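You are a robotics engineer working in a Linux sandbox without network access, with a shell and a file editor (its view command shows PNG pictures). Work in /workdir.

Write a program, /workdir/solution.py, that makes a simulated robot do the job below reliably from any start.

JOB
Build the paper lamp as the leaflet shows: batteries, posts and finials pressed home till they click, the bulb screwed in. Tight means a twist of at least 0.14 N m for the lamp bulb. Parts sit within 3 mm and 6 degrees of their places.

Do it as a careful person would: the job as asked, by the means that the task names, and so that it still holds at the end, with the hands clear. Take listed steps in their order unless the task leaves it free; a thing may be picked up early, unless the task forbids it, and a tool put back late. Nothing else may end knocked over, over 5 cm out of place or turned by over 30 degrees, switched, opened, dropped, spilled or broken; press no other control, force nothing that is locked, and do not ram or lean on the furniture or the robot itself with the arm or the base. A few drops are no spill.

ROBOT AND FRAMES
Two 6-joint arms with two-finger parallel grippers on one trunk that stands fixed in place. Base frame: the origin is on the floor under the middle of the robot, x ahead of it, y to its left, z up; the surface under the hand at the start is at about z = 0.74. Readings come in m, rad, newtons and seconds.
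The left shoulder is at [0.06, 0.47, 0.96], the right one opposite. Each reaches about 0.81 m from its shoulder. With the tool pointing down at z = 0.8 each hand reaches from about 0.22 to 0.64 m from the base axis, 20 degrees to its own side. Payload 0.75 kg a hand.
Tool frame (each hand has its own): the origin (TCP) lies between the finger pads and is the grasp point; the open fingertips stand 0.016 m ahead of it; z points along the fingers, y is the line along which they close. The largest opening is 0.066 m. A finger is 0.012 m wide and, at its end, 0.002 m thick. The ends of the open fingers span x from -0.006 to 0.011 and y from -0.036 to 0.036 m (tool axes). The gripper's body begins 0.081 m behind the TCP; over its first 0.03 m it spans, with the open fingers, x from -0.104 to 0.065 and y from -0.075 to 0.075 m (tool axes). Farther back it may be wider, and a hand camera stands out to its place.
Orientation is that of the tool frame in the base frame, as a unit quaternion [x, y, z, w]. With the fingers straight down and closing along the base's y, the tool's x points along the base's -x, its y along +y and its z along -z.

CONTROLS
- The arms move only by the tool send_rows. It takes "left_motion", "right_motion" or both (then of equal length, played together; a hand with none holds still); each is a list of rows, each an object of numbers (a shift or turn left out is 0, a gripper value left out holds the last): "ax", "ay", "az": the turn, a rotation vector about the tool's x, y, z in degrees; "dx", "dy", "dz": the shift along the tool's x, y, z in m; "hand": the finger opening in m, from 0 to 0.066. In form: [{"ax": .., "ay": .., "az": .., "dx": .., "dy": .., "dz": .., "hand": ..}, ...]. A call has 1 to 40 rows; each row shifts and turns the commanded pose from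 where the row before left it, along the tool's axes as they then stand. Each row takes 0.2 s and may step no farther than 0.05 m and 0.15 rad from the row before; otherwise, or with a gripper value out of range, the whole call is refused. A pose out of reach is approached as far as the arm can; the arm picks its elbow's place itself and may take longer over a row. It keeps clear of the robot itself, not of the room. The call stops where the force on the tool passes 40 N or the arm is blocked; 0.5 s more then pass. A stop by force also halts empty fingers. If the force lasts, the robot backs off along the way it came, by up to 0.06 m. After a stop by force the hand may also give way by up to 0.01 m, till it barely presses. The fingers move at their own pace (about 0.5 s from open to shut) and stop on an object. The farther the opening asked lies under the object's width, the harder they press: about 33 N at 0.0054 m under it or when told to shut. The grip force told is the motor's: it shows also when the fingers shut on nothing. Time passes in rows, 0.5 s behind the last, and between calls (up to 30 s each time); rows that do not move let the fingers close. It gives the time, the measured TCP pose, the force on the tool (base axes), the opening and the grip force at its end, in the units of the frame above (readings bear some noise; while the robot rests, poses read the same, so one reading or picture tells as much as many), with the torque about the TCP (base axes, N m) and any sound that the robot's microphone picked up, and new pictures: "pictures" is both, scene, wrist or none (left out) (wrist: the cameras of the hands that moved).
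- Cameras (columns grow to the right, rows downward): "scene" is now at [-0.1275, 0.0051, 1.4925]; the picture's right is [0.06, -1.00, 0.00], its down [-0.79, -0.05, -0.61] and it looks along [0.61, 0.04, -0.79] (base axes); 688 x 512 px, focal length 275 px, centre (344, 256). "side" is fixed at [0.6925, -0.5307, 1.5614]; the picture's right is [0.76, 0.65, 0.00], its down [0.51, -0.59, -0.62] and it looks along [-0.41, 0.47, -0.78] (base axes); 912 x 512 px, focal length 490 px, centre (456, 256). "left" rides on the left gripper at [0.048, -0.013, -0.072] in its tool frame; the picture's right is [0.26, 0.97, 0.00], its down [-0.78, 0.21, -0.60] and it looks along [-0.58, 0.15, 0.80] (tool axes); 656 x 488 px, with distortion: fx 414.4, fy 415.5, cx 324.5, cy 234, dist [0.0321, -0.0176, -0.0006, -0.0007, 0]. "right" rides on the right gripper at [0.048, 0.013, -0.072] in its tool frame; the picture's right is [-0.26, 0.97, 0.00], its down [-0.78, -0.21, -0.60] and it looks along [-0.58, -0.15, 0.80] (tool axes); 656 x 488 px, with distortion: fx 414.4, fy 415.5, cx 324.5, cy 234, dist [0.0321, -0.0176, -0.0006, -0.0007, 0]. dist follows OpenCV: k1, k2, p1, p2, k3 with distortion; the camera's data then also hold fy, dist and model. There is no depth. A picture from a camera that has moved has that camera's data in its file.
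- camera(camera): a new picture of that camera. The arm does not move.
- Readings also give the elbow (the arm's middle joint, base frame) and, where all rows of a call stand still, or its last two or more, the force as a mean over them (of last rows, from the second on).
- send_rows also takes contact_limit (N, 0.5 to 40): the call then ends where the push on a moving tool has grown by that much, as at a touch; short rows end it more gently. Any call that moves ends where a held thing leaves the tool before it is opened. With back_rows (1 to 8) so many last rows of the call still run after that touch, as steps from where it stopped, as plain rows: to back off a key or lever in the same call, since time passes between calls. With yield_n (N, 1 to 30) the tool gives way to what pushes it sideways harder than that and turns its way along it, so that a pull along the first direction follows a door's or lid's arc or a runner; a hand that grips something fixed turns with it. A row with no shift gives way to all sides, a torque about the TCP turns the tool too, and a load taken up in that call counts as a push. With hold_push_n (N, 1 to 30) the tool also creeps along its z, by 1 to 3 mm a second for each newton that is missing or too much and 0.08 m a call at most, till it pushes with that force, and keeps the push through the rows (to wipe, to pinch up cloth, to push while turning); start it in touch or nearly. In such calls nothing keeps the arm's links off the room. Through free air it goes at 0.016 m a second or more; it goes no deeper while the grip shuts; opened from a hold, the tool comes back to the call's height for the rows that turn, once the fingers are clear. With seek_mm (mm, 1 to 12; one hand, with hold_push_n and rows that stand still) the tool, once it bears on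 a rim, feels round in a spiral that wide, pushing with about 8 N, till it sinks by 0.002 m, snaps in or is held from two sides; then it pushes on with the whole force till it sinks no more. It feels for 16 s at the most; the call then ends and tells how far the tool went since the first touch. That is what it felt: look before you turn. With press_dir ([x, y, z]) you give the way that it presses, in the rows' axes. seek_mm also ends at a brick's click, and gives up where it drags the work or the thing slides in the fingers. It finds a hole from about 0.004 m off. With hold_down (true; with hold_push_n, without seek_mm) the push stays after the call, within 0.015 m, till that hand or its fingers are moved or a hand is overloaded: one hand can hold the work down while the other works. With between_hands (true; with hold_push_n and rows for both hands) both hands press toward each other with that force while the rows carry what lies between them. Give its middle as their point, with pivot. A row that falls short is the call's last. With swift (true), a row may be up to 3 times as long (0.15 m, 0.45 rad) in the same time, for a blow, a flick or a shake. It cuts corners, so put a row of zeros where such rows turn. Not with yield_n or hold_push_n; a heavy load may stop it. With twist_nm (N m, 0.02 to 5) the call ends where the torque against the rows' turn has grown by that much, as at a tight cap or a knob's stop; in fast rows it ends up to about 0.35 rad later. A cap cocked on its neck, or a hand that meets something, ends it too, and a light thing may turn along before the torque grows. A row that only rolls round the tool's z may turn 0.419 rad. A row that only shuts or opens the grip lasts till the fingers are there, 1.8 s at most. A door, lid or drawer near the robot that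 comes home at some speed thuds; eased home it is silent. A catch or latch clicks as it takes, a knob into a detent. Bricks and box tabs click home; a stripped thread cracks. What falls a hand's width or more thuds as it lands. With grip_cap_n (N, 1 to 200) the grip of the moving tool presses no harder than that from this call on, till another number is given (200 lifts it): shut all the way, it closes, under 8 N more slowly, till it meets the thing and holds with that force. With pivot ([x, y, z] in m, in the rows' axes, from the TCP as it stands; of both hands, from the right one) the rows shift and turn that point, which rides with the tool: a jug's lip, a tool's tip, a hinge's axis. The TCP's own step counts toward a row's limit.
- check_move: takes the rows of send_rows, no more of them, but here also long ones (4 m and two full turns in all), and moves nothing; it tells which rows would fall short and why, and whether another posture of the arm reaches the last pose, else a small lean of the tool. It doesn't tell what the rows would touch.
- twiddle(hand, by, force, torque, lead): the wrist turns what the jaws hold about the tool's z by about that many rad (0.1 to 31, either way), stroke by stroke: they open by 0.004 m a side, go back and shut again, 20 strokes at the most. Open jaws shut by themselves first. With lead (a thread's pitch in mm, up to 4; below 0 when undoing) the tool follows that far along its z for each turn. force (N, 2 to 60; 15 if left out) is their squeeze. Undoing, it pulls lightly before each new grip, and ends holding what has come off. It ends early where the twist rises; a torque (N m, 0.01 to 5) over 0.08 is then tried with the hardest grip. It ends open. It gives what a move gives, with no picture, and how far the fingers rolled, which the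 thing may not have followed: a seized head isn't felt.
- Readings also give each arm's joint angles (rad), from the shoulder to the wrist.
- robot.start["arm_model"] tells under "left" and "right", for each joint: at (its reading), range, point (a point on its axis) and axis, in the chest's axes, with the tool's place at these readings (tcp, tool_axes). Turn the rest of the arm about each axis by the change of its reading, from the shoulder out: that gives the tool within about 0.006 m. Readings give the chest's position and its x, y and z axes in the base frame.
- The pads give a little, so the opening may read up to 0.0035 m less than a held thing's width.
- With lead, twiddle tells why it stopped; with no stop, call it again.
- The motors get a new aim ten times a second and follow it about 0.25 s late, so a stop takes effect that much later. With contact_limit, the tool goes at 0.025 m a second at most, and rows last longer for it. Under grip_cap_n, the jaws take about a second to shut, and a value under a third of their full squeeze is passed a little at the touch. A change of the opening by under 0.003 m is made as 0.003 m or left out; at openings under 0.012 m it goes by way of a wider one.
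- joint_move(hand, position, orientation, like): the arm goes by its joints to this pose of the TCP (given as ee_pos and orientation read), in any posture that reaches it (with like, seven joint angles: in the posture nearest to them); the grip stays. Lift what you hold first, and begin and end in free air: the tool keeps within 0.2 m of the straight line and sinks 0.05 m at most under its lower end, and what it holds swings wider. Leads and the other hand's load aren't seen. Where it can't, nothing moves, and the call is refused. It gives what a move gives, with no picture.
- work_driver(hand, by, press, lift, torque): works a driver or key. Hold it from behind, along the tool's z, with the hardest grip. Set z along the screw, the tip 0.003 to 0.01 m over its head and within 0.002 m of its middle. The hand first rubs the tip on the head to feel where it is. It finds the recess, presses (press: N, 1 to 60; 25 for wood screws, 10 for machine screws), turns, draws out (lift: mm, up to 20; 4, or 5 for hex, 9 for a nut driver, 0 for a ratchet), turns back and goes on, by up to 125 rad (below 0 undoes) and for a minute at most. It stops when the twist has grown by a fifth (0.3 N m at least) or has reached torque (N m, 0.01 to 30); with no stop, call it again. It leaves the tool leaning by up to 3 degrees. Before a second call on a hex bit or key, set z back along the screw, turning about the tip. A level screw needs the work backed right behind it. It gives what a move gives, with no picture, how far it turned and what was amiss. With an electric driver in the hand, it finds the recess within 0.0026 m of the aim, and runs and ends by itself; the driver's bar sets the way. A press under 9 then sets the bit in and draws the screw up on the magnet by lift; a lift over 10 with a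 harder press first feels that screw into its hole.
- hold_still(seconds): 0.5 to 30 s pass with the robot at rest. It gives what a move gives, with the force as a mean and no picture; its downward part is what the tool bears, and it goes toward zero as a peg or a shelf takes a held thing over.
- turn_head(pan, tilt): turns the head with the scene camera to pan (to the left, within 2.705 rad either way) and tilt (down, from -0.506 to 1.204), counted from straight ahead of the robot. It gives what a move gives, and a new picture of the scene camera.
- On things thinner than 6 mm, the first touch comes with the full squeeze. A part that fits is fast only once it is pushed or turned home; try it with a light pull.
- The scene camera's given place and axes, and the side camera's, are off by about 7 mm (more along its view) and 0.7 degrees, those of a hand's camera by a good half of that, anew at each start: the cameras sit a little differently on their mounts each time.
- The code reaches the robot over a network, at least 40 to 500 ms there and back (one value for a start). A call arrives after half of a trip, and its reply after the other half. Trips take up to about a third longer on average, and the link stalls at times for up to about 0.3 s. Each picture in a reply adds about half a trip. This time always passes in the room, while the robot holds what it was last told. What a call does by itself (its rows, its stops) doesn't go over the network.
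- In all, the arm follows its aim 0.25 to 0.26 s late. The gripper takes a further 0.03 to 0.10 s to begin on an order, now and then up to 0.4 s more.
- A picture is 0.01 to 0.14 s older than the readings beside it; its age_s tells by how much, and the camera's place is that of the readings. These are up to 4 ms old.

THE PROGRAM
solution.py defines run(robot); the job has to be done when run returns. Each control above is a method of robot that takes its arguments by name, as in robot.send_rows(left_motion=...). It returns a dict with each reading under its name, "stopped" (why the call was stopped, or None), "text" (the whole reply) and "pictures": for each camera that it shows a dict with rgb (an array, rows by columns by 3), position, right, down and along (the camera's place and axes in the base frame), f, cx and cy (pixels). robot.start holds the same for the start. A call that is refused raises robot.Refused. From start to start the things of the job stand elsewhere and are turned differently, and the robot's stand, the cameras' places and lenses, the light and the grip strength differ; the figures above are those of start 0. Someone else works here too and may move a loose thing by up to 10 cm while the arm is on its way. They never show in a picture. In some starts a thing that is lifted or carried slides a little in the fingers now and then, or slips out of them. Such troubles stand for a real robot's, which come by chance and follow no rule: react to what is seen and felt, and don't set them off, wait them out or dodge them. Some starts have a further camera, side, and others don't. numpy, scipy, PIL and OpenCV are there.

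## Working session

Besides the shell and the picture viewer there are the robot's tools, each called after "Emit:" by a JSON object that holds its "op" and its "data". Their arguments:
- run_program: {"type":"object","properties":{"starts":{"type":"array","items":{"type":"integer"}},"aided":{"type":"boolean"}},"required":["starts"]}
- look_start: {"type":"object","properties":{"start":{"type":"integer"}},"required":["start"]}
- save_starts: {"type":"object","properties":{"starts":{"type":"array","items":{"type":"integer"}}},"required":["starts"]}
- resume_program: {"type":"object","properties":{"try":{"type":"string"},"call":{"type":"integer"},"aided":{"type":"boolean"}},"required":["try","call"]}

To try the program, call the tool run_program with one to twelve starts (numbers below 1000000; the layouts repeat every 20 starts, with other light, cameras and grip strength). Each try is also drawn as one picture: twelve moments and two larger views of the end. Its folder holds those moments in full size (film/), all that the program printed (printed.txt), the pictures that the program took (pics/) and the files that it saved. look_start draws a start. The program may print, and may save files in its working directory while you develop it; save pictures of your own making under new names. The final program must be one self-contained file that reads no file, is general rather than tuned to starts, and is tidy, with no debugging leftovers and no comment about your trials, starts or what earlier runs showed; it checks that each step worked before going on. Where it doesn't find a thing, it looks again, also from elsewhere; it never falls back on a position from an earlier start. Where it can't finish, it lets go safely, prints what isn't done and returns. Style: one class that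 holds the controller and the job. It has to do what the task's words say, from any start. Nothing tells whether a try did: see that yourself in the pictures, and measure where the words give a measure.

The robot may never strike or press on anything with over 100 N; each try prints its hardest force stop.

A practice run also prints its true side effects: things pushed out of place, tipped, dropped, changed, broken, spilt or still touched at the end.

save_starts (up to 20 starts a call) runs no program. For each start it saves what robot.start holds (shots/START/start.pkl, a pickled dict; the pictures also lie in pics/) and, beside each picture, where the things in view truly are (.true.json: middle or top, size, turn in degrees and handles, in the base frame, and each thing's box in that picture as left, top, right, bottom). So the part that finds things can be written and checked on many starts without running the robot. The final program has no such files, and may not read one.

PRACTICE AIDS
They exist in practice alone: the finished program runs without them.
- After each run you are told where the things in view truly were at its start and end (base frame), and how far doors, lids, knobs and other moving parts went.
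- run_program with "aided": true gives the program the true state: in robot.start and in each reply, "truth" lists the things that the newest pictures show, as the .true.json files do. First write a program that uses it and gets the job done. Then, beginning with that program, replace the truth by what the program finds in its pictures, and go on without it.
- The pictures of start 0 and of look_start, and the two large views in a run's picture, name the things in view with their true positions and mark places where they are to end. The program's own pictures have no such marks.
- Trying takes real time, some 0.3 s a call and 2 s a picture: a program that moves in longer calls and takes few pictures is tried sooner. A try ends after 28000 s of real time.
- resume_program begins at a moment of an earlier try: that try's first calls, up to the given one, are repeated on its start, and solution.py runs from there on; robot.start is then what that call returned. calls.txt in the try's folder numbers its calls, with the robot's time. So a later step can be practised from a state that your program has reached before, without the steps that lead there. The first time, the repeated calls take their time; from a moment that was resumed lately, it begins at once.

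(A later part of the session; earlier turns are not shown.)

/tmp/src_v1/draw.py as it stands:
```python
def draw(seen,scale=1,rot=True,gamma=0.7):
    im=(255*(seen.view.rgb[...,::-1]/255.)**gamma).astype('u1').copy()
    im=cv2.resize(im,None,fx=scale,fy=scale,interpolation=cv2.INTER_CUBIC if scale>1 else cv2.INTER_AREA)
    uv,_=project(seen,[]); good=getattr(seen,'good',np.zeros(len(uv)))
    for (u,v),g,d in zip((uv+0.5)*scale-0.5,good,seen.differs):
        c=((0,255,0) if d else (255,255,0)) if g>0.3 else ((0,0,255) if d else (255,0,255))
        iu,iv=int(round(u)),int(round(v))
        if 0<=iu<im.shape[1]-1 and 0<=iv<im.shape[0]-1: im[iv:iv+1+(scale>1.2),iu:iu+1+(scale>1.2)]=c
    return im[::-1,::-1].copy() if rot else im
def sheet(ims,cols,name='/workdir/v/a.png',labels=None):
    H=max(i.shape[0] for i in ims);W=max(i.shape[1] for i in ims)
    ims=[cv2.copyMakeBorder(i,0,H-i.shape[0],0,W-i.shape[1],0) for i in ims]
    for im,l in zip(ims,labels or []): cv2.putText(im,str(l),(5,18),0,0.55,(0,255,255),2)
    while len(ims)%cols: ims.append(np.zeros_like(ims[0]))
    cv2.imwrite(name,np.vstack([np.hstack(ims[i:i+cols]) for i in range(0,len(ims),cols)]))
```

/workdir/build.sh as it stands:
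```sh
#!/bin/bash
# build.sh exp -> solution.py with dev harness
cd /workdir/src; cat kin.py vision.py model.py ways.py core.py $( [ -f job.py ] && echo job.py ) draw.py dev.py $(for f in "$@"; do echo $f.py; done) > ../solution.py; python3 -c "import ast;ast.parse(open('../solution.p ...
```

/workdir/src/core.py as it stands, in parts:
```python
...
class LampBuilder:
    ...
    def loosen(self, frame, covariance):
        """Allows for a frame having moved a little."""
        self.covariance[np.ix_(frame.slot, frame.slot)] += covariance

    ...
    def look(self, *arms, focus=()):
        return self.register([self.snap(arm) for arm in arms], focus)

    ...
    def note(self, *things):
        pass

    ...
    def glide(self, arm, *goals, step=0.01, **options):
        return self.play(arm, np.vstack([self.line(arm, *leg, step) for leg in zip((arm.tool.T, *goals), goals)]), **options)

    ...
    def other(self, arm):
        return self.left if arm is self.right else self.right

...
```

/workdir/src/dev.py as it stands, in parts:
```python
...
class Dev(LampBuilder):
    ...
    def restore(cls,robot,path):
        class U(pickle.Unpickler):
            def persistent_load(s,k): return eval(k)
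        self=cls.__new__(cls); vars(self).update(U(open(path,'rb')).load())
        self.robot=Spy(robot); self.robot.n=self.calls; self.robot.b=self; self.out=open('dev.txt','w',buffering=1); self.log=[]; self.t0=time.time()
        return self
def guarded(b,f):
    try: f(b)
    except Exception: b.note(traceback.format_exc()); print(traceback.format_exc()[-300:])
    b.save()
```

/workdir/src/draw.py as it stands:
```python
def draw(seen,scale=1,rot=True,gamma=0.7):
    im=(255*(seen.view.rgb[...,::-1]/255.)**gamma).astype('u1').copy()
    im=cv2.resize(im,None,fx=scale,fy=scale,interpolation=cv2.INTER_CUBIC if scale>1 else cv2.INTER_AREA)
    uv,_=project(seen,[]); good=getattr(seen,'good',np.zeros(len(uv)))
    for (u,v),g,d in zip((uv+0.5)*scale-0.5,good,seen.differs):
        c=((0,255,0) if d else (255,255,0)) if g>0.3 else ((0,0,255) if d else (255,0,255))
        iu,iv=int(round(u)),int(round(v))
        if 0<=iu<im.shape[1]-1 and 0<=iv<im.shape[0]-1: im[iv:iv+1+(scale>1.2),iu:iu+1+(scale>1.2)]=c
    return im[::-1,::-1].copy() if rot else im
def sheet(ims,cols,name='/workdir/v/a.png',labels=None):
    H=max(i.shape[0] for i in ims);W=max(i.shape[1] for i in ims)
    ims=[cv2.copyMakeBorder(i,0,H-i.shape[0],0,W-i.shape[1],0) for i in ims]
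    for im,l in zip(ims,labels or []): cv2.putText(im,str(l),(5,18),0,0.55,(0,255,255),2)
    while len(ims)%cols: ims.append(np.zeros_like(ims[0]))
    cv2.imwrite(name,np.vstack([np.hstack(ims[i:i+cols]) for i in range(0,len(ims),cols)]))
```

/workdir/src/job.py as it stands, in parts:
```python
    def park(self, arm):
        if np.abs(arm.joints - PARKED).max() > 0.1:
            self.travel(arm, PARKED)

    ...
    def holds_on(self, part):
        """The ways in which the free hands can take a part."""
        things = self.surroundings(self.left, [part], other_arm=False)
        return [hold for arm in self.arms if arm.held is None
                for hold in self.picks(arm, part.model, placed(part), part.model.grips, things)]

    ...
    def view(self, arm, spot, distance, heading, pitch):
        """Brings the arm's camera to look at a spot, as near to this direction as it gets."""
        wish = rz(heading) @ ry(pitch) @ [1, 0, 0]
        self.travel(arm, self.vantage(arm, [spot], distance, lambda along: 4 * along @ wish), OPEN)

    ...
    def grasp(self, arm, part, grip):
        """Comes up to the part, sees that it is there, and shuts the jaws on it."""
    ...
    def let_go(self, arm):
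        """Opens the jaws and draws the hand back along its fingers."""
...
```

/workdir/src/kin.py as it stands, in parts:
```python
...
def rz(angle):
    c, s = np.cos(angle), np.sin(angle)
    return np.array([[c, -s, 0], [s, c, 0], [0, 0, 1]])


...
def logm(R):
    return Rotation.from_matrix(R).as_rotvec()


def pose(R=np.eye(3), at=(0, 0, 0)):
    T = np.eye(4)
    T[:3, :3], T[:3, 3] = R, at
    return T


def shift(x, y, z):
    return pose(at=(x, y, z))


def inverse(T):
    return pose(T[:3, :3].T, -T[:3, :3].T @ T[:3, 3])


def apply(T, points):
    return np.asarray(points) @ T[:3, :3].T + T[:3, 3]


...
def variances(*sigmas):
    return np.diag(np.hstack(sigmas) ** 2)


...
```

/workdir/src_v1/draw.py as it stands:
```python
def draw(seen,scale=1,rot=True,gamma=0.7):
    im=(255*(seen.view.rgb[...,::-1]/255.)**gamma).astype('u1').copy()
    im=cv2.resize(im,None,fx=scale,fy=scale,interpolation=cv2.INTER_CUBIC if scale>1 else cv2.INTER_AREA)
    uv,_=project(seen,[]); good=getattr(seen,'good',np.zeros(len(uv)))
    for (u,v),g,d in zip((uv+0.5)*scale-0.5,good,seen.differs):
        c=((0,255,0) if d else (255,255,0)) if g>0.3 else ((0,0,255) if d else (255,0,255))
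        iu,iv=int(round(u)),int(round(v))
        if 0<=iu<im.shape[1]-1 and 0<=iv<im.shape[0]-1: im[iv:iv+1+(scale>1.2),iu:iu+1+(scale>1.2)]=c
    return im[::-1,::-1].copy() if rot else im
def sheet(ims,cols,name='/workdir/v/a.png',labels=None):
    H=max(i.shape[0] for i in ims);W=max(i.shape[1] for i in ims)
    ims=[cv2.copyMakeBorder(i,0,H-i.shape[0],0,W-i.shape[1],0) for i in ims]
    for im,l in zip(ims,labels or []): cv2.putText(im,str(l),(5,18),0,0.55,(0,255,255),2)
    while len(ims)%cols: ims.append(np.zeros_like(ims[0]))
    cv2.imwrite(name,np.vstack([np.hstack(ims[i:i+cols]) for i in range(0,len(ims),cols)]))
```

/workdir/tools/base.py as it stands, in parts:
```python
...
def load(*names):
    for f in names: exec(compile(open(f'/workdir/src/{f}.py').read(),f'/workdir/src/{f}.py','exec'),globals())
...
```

```bash
cd /workdir && cat tools/base.py; cat > /tmp/q.py <<'E'
import pickle,sys,numpy as np
np.set_printoptions(precision=3,suppress=True,linewidth=200)
for s,a,b in ((117,168,174),(103,52,58),(103,185,191),(100,53,59),(108,51,57),(109,52,58)):
    L=pickle.load(open(f'/workdir/runs/015_start{s}/log.pkl','rb'))
    print(s)
    for e in L:
        if 'n' in e and a<=e['n']<=b:
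            h=e['h'];r=e['r']
            print(' ',e['n'],h,len(e['rows']),r[h+'_force'],r[h+'_wrist_torque'],r[h+'_grip_width'],r[h+'_grip_force'],e['T'][:3,3]*1000,e['T'][:3,2],round(float(np.arctan2(e['T'][1,1],e['T'][0,1])),3))
E
python3 /tmp/q.py; python3 -c "
import json;d=json.load(open([f for f in __import__('glob').glob('/workdir/shots/0/pics/*scene*.true.json')][0]));print(json.dumps(d)[:1800])"
```

```text
import pickle,sys,time,json,glob
def load(*names):
    for f in names: exec(compile(open(f'/workdir/src/{f}.py').read(),f'/workdir/src/{f}.py','exec'),globals())
load('kin','vision','model','ways')
np.set_printoptions(precision=4,suppress=True,linewidth=200)
HANDS=('left','right')
exec(open('/workdir/src/draw.py').read())
def picture_file(run,call):
    cams=[int(l.split()[0]) for l in open(f'/workdir/runs/{run}/calls.txt') if l.split()[-1]=='camera']
    files=sorted(f for f in glob.glob(f'/workdir/runs/{run}/pics/*.png') if '/000_' not in f)
    files.sort(key=lambda f:int(f.split('/')[-1].split('_')[0]))
    return files[cams.index(call)-len(cams)]
117
  168 left 3 [-20.6, 19.0, 4.5] [-0.24, -0.22, 0.02] 0.0396 0.1 [-2.388  3.838 48.582] [ 0.459 -0.454 -0.763] 0.788
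  169 left 2 [-20.5, 18.3, 4.5] [-0.28, -0.25, -0.02] 0.0396 0.1 [-2.188  3.632 48.877] [ 0.46  -0.454 -0.763] 0.789
  170 left 1 [-21.2, 18.7, 4.8] [-0.06, -0.41, 0.08] 0.0256 27.3 [-2.754  2.835 48.967] [ 0.453 -0.458 -0.765] 0.779
  171 left 19 [7.4, -4.6, -10.7] [-0.09, 0.0, -0.09] 0.0252 27.4 [-28.869  16.222  49.804] [ 0.609 -0.222 -0.762] 1.222
  172 left 1 [6.4, -9.3, -0.7] [0.25, -0.09, 0.4] 0.0252 27.5 [-29.514  16.564  49.491] [ 0.611 -0.221 -0.76 ] 1.229
  173 left 2 [1.9, -1.6, -2.0] [0.13, -0.01, 0.05] 0.04 0.0 [-29.622  16.541  49.691] [ 0.61  -0.221 -0.761] 1.222
  174 left 5 [16.0, -18.8, -7.3] [0.29, 0.18, 0.21] 0.04 0.2 [-53.476  25.288  81.178] [ 0.615 -0.221 -0.757] 1.221
103
  52 left 3 [-18.8, 18.2, 4.2] [-0.25, -0.21, 0.02] 0.04 0.2 [-2.367  2.354 51.431] [ 0.398 -0.397 -0.827] 0.786
  53 left 2 [6.0, -4.8, 3.5] [0.26, 0.29, -0.05] 0.04 0.1 [-2.526  2.543 48.984] [ 0.401 -0.399 -0.825] 0.786
  54 left 1 [-5.3, 7.0, 5.2] [-0.07, 0.05, -0.02] 0.0256 28.1 [-2.122  3.045 48.803] [ 0.401 -0.398 -0.825] 0.787
  55 left 16 [-13.5, 14.9, 1.6] [-0.33, -0.23, -0.14] 0.0256 27.9 [-6.587  9.053 49.479] [ 0.511 -0.244 -0.824] 1.121
  56 left 1 [-13.3, 15.5, -3.2] [-0.16, -0.26, -0.07] 0.0256 28.0 [-6.861  9.283 49.582] [ 0.509 -0.242 -0.826] 1.122
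  57 left 2 [-5.2, 7.2, -2.1] [-0.07, 0.04, -0.02] 0.0397 0.0 [-5.88   9.544 50.314] [ 0.514 -0.24  -0.824] 1.123
  58 left 5 [18.0, -18.9, -5.5] [0.25, 0.25, 0.13] 0.0397 0.1 [-26.221  18.321  84.6  ] [ 0.515 -0.246 -0.821] 1.116
103
  186 left 3 [-14.0, 18.0, 5.1] [-0.24, -0.16, -0.14] 0.0394 0.1 [-4.941  7.973 50.048] [ 0.573 -0.297 -0.764] 1.091
  187 left 1 [-16.4, 17.0, 5.5] [-0.13, -0.32, -0.06] 0.0256 28.1 [-4.486  8.131 49.948] [ 0.568 -0.298 -0.767] 1.089
  188 left 17 [-13.4, 11.7, 5.2] [0.04, 0.01, -0.1] 0.0246 27.8 [-0.429  6.466 50.491] [ 0.407 -0.492 -0.769] 0.69
  189 left 1 [-0.2, 0.8, -2.4] [-0.08, 0.14, -0.02] 0.0246 28.1 [-0.427  6.475 50.576] [ 0.407 -0.494 -0.769] 0.687
  190 left 2 [1.0, -1.0, -2.2] [0.14, 0.2, -0.04] 0.0397 0.2 [-0.328  6.472 50.776] [ 0.407 -0.494 -0.769] 0.687
  191 left 5 [17.7, -16.7, -7.0] [0.23, 0.24, -0.09] 0.0397 0.0 [-15.008  26.088  84.478] [ 0.404 -0.494 -0.77 ] 0.683
100
  53 right 2 [12.5, 16.3, -7.9] [-0.25, 0.1, -0.03] 0.04 0.0 [-1.109 -3.379 49.236] [ 0.34   0.339 -0.877] 2.358
  54 right 2 [-0.1, -1.6, -8.7] [0.33, -0.2, 0.0] 0.04 0.0 [-1.875 -1.485 51.539] [ 0.34   0.339 -0.877] 2.355
  55 right 1 [1.0, 0.0, -3.9] [0.41, -0.32, 0.03] 0.0256 33.5 [-1.958 -1.476 51.84 ] [ 0.34   0.338 -0.878] 2.355
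  56 right 9 [-5.3, -8.2, 4.4] [-0.07, 0.37, 0.12] 0.0258 32.8 [-1.89  -0.614 51.874] [ 0.392  0.269 -0.88 ] 2.184
  57 right 1 [-1.9, -2.1, -0.2] [0.41, -0.26, 0.14] 0.0258 32.2 [-1.891 -0.71  51.874] [ 0.392  0.269 -0.88 ] 2.182
  58 right 2 [-0.3, -1.4, -2.8] [0.29, -0.22, 0.09] 0.0398 0.0 [-1.799 -0.722 52.081] [ 0.392  0.269 -0.88 ] 2.182
  59 right 5 [14.0, 16.0, -8.2] [0.34, -0.18, 0.02] 0.0398 0.1 [-16.57  -10.876  88.085] [ 0.395  0.269 -0.879] 2.183
108
  52 left 3 [-16.0, 14.9, 4.6] [0.13, 0.01, -0.02] 0.04 0.0 [-1.522  2.182 49.55 ] [ 0.337 -0.34  -0.878] 0.784
  53 left 1 [-15.8, 14.6, 3.7] [-0.13, -0.19, 0.05] 0.0255 22.9 [-1.625  1.682 49.524] [ 0.337 -0.341 -0.878] 0.782
  54 left 9 [-16.9, 14.8, 3.5] [0.06, -0.55, 0.36] 0.0247 22.5 [-1.163  1.885 49.654] [ 0.272 -0.393 -0.878] 0.614
  55 left 1 [-6.1, 6.7, -1.5] [-0.32, -0.19, 0.02] 0.0247 22.7 [-1.153  1.879 49.844] [ 0.272 -0.393 -0.878] 0.614
  56 left 2 [-7.4, 7.9, -1.6] [-0.26, -0.19, 0.08] 0.0398 0.0 [-1.084  2.11  49.985] [ 0.272 -0.391 -0.879] 0.614
  57 left 5 [13.9, -14.2, -6.3] [-0.05, -0.26, 0.06] 0.0398 0.0 [-12.806  17.271  84.88 ] [ 0.27  -0.392 -0.88 ] 0.613
109
  52 right 3 [-15.4, -15.4, 2.9] [0.09, -0.09, 0.01] 0.0398 0.1 [-1.816 -4.483 49.383] [ 0.283  0.488 -0.825] 2.616
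  53 right 2 [-12.6, -13.0, 4.5] [0.14, -0.15, -0.08] 0.0398 0.1 [-1.234 -3.46  49.674] [ 0.285  0.488 -0.825] 2.619
  54 right 1 [-10.9, -10.2, 4.4] [-0.17, -0.51, -0.5] 0.0252 32.9 [-2.058 -2.657 49.46 ] [ 0.283  0.488 -0.826] 2.614
  55 right 9 [-15.0, -13.6, 5.2] [-0.1, -0.29, -0.29] 0.0258 32.9 [-1.867 -3.733 49.476] [ 0.193  0.529 -0.827] 2.786
  56 right 1 [-3.0, -2.7, -1.4] [0.27, -0.26, -0.14] 0.0258 33.2 [-1.675 -3.851 49.182] [ 0.193  0.529 -0.827] 2.787
  57 right 2 [-2.5, -2.1, 0.5] [0.02, 0.12, -0.01] 0.0398 0.0 [-1.684 -3.848 49.282] [ 0.194  0.528 -0.827] 2.787
  58 right 5 [15.9, 14.6, -7.5] [0.06, -0.29, -0.08] 0.0398 0.0 [ -8.59  -25.136  83.011] [ 0.197  0.532 -0.823] 2.788
{"time_s": 0.0, "things": [{"name": "paper panel", "centre": [0.33, -0.148, 0.816], "size": [0.108, 0.005, 0.134], "yaw": 0.0, "tilt": 2, "foot_top_z": [0.749, 0.883], "box": [402, 246, 412, 298]}, {"name": "paper panel", "centre": [0.33, -0.208, 0.816], "size": [0.108, 0.005, 0.134], "yaw": 0.0, "tilt": 2, "foot_top_z": [0.749, 0.883], "box": [421, 247, 434, 299]}, {"name": "paper panel", "centre": [0.33, -0.268, 0.816], "size": [0.108, 0.005, 0.134], "yaw": 0.0, "tilt": 2, "foot_top_z": [0.749, 0.883], "box": [440, 248, 457, 300]}, {"name": "paper panel", "centre": [0.33, -0.328, 0.816], "size": [0.108, 0.005, 0.134], "yaw": 0.0, "tilt": 2, "foot_top_z": [0.749, 0.883], "box": [459, 249, 480, 301]}, {"name": "top frame", "centre": [0.49, 0.22, 0.767], "size": [0.152, 0.152, 0.012], "yaw": -90.0, "tilt": 0, "foot_top_z": [0.761, 0.773], "box": [270, 221, 320, 257]}, {"name": "lamp roof", "centre": [0.5, -0.19, 0.771], "size": [0.098, 0.098, 0.044], "yaw": -90.0, "tilt": 0, "foot_top_z": [0.749, 0.793], "box": [398, 232, 427, 255]}, {"name": "lamp battery", "centre": [0.3, 0.079, 0.756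], "size": [0.014, 0.014, 0.05], "yaw": -19.0, "tilt": 90, "foot_top_z": [0.748, 0.764], "box": [323, 284, 339, 293]}, {"name": "lamp battery", "centre": [0.344, -0.008, 0.756], "size": [0.014, 0.014, 0.05], "yaw": -82.0, "tilt": 90, "foot_top_z": [0.748, 0.764], "box": [356, 270, 362, 285]}, {"name": "lamp bulb", "centre": [0.352, -0.09, 0.765], "size": [0.04, 0.04, 0.07], "yaw": 142.0, "tilt": 73, "foot_top_z": [0.731, 0.799], "box": [378, 265, 391, 287]}, {"name": "corner post", "centre": [0.335, 0.15, 0.837], "size": [0.02, 0.02, 0.175], "yaw": -90.0, "tilt": 0, "foot_top_z": [0.75, 0.925], "box": [300, 243, 313, 279]}, {"name": "brass finial", "centre": [0.443, -0.284, 0.759], "size":
```

```bash
cd /workdir && ls runs/015_start117/state_* runs/015_start103/state_* | head -30; cat > src/exp11.py <<'E'
def experiment(b):
    hold=max(b.holds_on(b.base),key=lambda h:h.merit+(h.arm.name=='left')); arm=hold.arm; other=b.other(arm)
    b.park(other); b.grasp(arm,b.base,hold.grip)
    other.course=[]; arm.course=[arm.tool.T]
    b.view(other,apply(b.base.T,(-0.05,-0.05*other.side,0.02)),0.25,other.side*1.0,0.35)
    def see(tag):
        b.loosen(b.base,variances(0.003,0.003,0.003,0.02,0.02,0.12))
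        r=b.look(arm,other,focus=[b.base]); b.note(tag,'base',b.base.T[:3,3]*1e3,logm(b.base.T[:3,:3]),'tool',arm.tool.T[:3,3]*1e3,np.arctan2(arm.tool.T[1,1],arm.tool.T[0,1]),b.reply[arm.name+'_force'],b.reply[arm.name+'_wrist_torque'],arm.width)
    see('held'); start=arm.tool.T.copy(); C=shift(*b.base.T[:3,3])
    for f in (3,6,9):
        b.glide(arm,shift(0,0,0.003)@start,step=0.002,rest=2,force=-f,free=False); see(f'pull {f}')
        if b.base.T[2,3]>0.002: break
    for t in (0.1,0.2,0.3):
        b.glide(arm,shift(0,0,0.003)@C@pose(rz(t))@inverse(C)@start,step=0.003,rest=2,force=-f,free=False); see(f'turn {t}')
    b.glide(arm,C@pose(rz(t))@inverse(C)@start,step=0.002,rest=2,free=False); see('down')
    b.let_go(arm); see('free')
def run(robot): guarded(Dev.restore(robot,'/workdir/runs/015_start103/state_60.pkl'),experiment)
E
./build.sh exp11
```

```text
runs/015_start103/state_111.pkl
runs/015_start103/state_123.pkl
runs/015_start103/state_131.pkl
runs/015_start103/state_141.pkl
runs/015_start103/state_168.pkl
runs/015_start103/state_180.pkl
runs/015_start103/state_208.pkl
runs/015_start103/state_213.pkl
runs/015_start103/state_220.pkl
runs/015_start103/state_227.pkl
runs/015_start103/state_234.pkl
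runs/015_start103/state_240.pkl
runs/015_start103/state_247.pkl
runs/015_start103/state_255.pkl
runs/015_start103/state_262.pkl
runs/015_start103/state_264.pkl
runs/015_start103/state_60.pkl
runs/015_start103/state_69.pkl
runs/015_start103/state_77.pkl
runs/015_start103/state_88.pkl
runs/015_start117/state_110.pkl
runs/015_start117/state_118.pkl
runs/015_start117/state_128.pkl
runs/015_start117/state_152.pkl
runs/015_start117/state_162.pkl
runs/015_start117/state_191.pkl
runs/015_start117/state_323.pkl
runs/015_start117/state_333.pkl
runs/015_start117/state_356.pkl
runs/015_start117/state_369.pkl
```

Emit:
{"op": "resume_program", "data": {"try": "015_start103", "call": 60}}

```text
start 103: the program ran to its end; ended at 120 s after 33 calls; force stops 0; side effects: none; picture: runs/016_start103/film.png
truly, at the start (base frame, m): paper panel middle [0.38, -0.148, 0.816], turned 0.0 degrees; paper panel middle [0.38, -0.208, 0.816], turned 0.0 degrees; paper panel middle [0.38, -0.268, 0.816], turned 0.0 degrees; paper panel middle [0.38, -0.328, 0.816], turned 0.0 degrees; top frame middle [0.54, 0.22, 0.767], turned -90.0 degrees; lamp roof middle [0.512, -0.181, 0.771], turned 63.0 degrees; lamp battery middle [0.353, -0.049, 0.756], turned -47.0 degrees; lamp battery middle [0.433, -0.054, 0.756], turned 31.0 degrees; lamp bulb middle [0.346, 0.014, 0.765], turned 147.0 degrees; corner post middle [0.385, 0.15, 0.837], turned -90.0 degrees; brass finial middle [0.57, -0.348, 0.759], turned -160.0 degrees; corner post middle [0.385, 0.215, 0.837], turned -90.0 degrees; brass finial middle [0.623, -0.31, 0.759], turned 153.0 degrees; corner post middle [0.385, 0.28, 0.837], turned -90.0 degrees; brass finial middle [0.54, -0.289, 0.759], turned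 -13.0 degrees; corner post middle [0.385, 0.345, 0.837], turned -90.0 degrees
truly, at the end (base frame, m): paper panel middle [0.38, -0.148, 0.816], turned 0.0 degrees; paper panel middle [0.38, -0.208, 0.816], turned 0.0 degrees; paper panel middle [0.38, -0.268, 0.816], turned 0.0 degrees; paper panel middle [0.38, -0.328, 0.816], turned 0.0 degrees; top frame middle [0.54, 0.22, 0.767], turned -90.0 degrees; lamp roof middle [0.512, -0.181, 0.771], turned 63.0 degrees; lamp battery middle [0.353, -0.049, 0.756], turned -47.0 degrees; lamp battery middle [0.433, -0.054, 0.756], turned 31.0 degrees; lamp bulb middle [0.346, 0.014, 0.765], turned 147.0 degrees; corner post middle [0.385, 0.15, 0.837], turned -90.0 degrees; brass finial middle [0.57, -0.348, 0.759], turned -160.0 degrees; corner post middle [0.385, 0.215, 0.837], turned -90.0 degrees; brass finial middle [0.623, -0.31, 0.759], turned 153.0 degrees; corner post middle [0.385, 0.28, 0.837], turned -90.0 degrees; brass finial middle [0.54, -0.289, 0.759], turned -13.0 degrees; corner post middle [0.385, 0.345, 0.837], turned -90.0 degrees
```

```bash
cd /workdir && cut -c1-230 runs/016_start103/dev.txt
```

```text
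[62 90] see 19 l [0.1, 0.0, 0.2, 0.1, -0.0, 0.0] 0.93/306 base 0.94/279 [-0.1, -0.1, 0.0, 0.0, -0.0, 0.1]
[64 92] see 20 l [-0.0, -0.0, -0.0, 0.4, -0.2, -0.2] 0.90/221 base 0.90/215 [0.0, 0.0, 0.0, 0.0, -0.0, -0.2]
[66 95] at part left [-0.3143  0.2508 -0.2192]
[67 96] closed 0.0256
[70 100] see 21 l [-0.0, 0.0, 0.0, 0.0, -0.1, -0.1] r [0.3, 0.0, -0.3, 1.3, 0.3, -0.7] 0.88/1054 base 0.94/307 [0.1, -0.3, 0.1, 0.6, -0.7, -0.2]
[70 100] held base [-0.415   5.6771  0.2161] [ 0.0007 -0.0007  0.0455] tool [-5.0818  7.9482 49.65  ] 1.095 [-10.9, 10.0, 4.9] [-0.38, -0.01, -0.13] 0.0256
[73 102] see 22 l [0.0, -0.1, 0.1, 0.1, -0.0, -0.1] r [0.1, 0.0, 0.2, 0.1, 0.0, -0.0] 0.87/1050 base 0.95/308 [-0.2, 0.4, 0.3, -0.2, -0.1, -1.5]
[73 102] pull 3 base [-0.623   6.0297  0.5242] [ 0.0004 -0.0009  0.0439] tool [-5.2582  8.4147 50.0424] 1.093 [12.8, -14.7, -17.0] [-0.2, -0.31, -0.11] 0.0256
[76 105] see 23 l [0.0, -0.1, 0.1, 0.1, -0.1, 0.1] r [0.0, -0.0, 0.1, 0.1, 0.0, -0.0] 0.88/1052 base 0.95/308 [3.0, -1.0, 3.6, -1.8, -12.0, -9.6]
[76 105] pull 6 base [2.4058 5.1442 4.0973] [-0.0011 -0.0129  0.0343] tool [-2.7426  7.483  53.6545] 1.088 [14.0, -15.7, -18.5] [0.33, 0.28, 0.17] 0.0256
[79 108] see 24 l [-0.1, -0.0, 0.1, 0.1, 0.0, 0.1] r [0.1, 0.0, -0.0, 0.2, -0.0, -0.1] 0.87/1015 base 0.94/292 [-1.4, 0.4, -0.4, -1.2, 2.7, 90.3]
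[79 108] turn 0.1 base [1.0428 5.4624 3.7148] [-0.003  -0.0102  0.1246] tool [-4.5712  7.4223 53.7018] 1.185 [-16.9, 21.7, -3.3] [-0.39, 0.02, -0.14] 0.0256
[82 110] see 25 l [-0.0, -0.1, 0.2, 0.2, 0.1, 0.1] r [0.0, 0.0, 0.0, 0.2, 0.0, -0.0] 0.85/992 base 0.93/277 [-0.2, 0.1, -0.3, 3.8, -1.9, 92.2]
[82 110] turn 0.2 base [0.8098 5.5617 3.448 ] [ 0.0004 -0.0117  0.2168] tool [-5.0831  6.8271 53.7035] 1.284 [-17.1, 23.3, -3.5] [-0.36, 0.0, -0.14] 0.0256
[85 113] see 26 l [-0.0, -0.1, 0.1, 0.0, 0.1, 0.0] r [0.0, 0.0, -0.0, 0.2, -0.0, -0.0] 0.85/981 base 0.94/268 [1.0, 1.3, 0.3, 7.2, 0.5, 101.8]
[85 113] turn 0.3 base [1.5234 7.0342 3.7694] [ 0.0069 -0.0105  0.3187] tool [-4.3207  7.475  54.046 ] 1.386 [-19.3, 25.0, -3.3] [-0.33, 0.08, -0.15] 0.0256
[88 116] see 27 l [0.0, -0.0, 0.0, -0.0, 0.1, 0.1] r [-0.0, 0.1, -0.1, 0.2, -0.1, -0.0] 0.85/983 base 0.94/266 [-0.3, 0.3, -3.3, -4.2, 11.4, 8.2]
[88 116] down base [1.1942 7.2223 0.4336] [0.0009 0.0001 0.3269] tool [-3.9838  8.0142 50.6941] 1.397 [-13.5, 16.7, 6.3] [0.15, -0.1, 0.1] 0.0256
[93 120] see 28 l [-0.1, -0.2, 0.1, 1.3, -0.9, -0.8] r [0.1, 0.1, -0.0, 0.0, 0.1, 0.1] 0.89/1238 base 0.97/454 [-0.1, -0.1, -0.1, -2.3, 0.3, 0.2]
[93 120] free base [1.1421 7.132  0.2866] [-0.0014  0.      0.3271] tool [-28.8363  12.084   83.1249] 1.395 [15.6, -20.2, -7.6] [-0.28, 0.03, -0.16] 0.0397
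[93 120] cpu 5.512 real 98.51 MB 148
```

View /workdir/runs/015_start117/film.png

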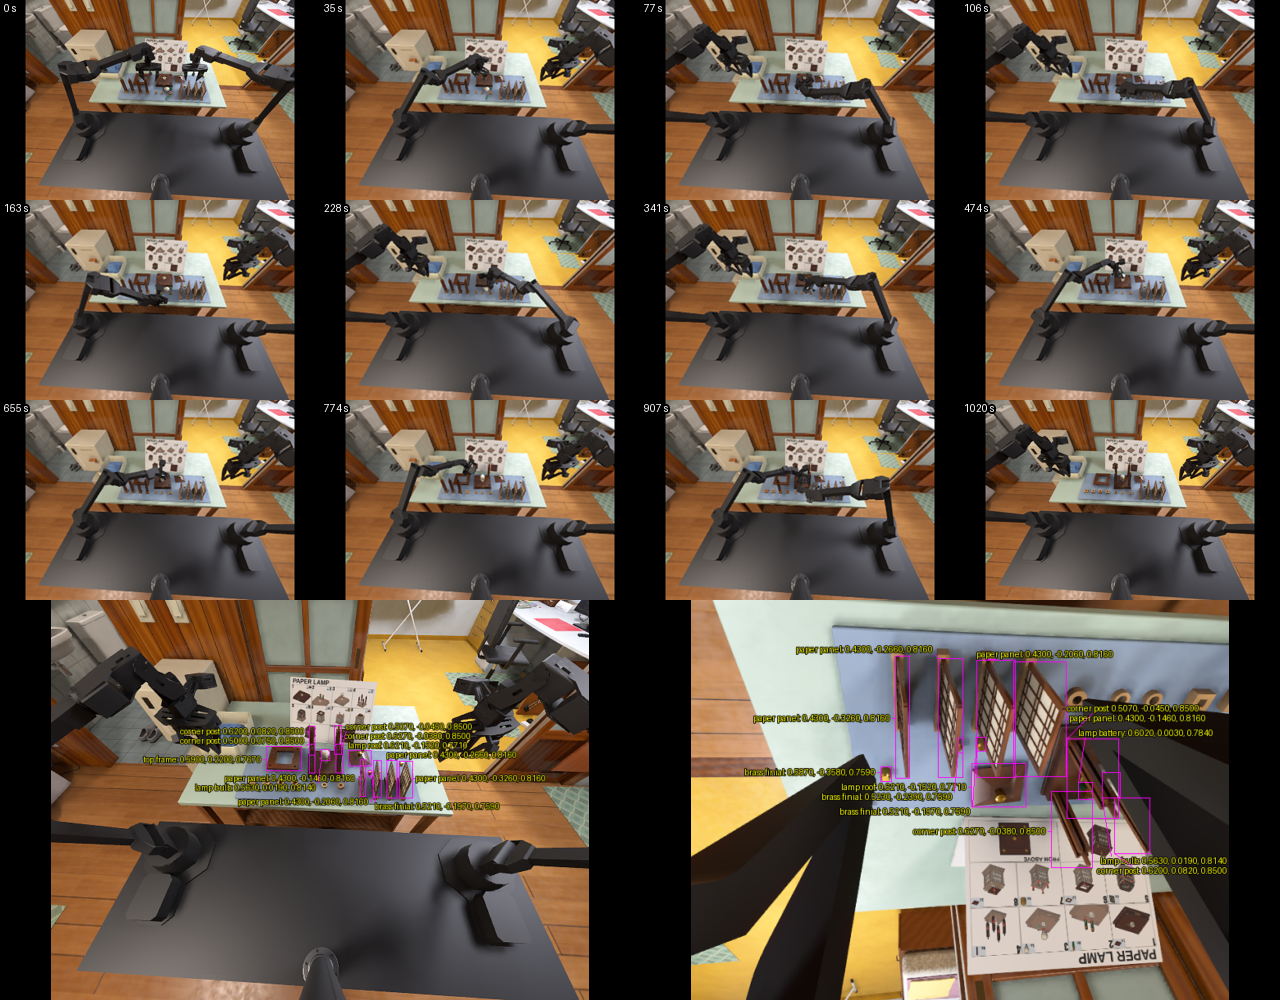

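```bash
cd /workdir && ls runs/015_start117/film; cat runs/015_start117/printed.txt | tail -5; python3 -c "
import json,glob;d=json.load(open(glob.glob('/workdir/shots/17/pics/*scene*.true.json')[0]));print(d.keys());print([t['name'] for t in d['things']]); print([t for t in d['things'] if 'base' in t['name']])"
```

```text
00_0s.png
01_35s.png
02_77s.png
03_106s.png
04_163s.png
05_228s.png
06_341s.png
07_474s.png
08_655s.png
09_774s.png
10_907s.png
11_1020s.png
Setback: no panel is within reach.
Setback: no panel is within reach.
Setback: no panel is within reach.
Setback: panel 1 could not be put in.
Not put in: 4 x panel, 1 x frame, 4 x finial, 1 x roof.
dict_keys(['time_s', 'things'])
['paper panel', 'paper panel', 'paper panel', 'paper panel', 'top frame', 'lamp roof', 'lamp battery', 'lamp battery', 'lamp bulb', 'corner post', 'brass finial', 'corner post', 'brass finial', 'corner post', 'brass finial', 'corner post']
[]
```

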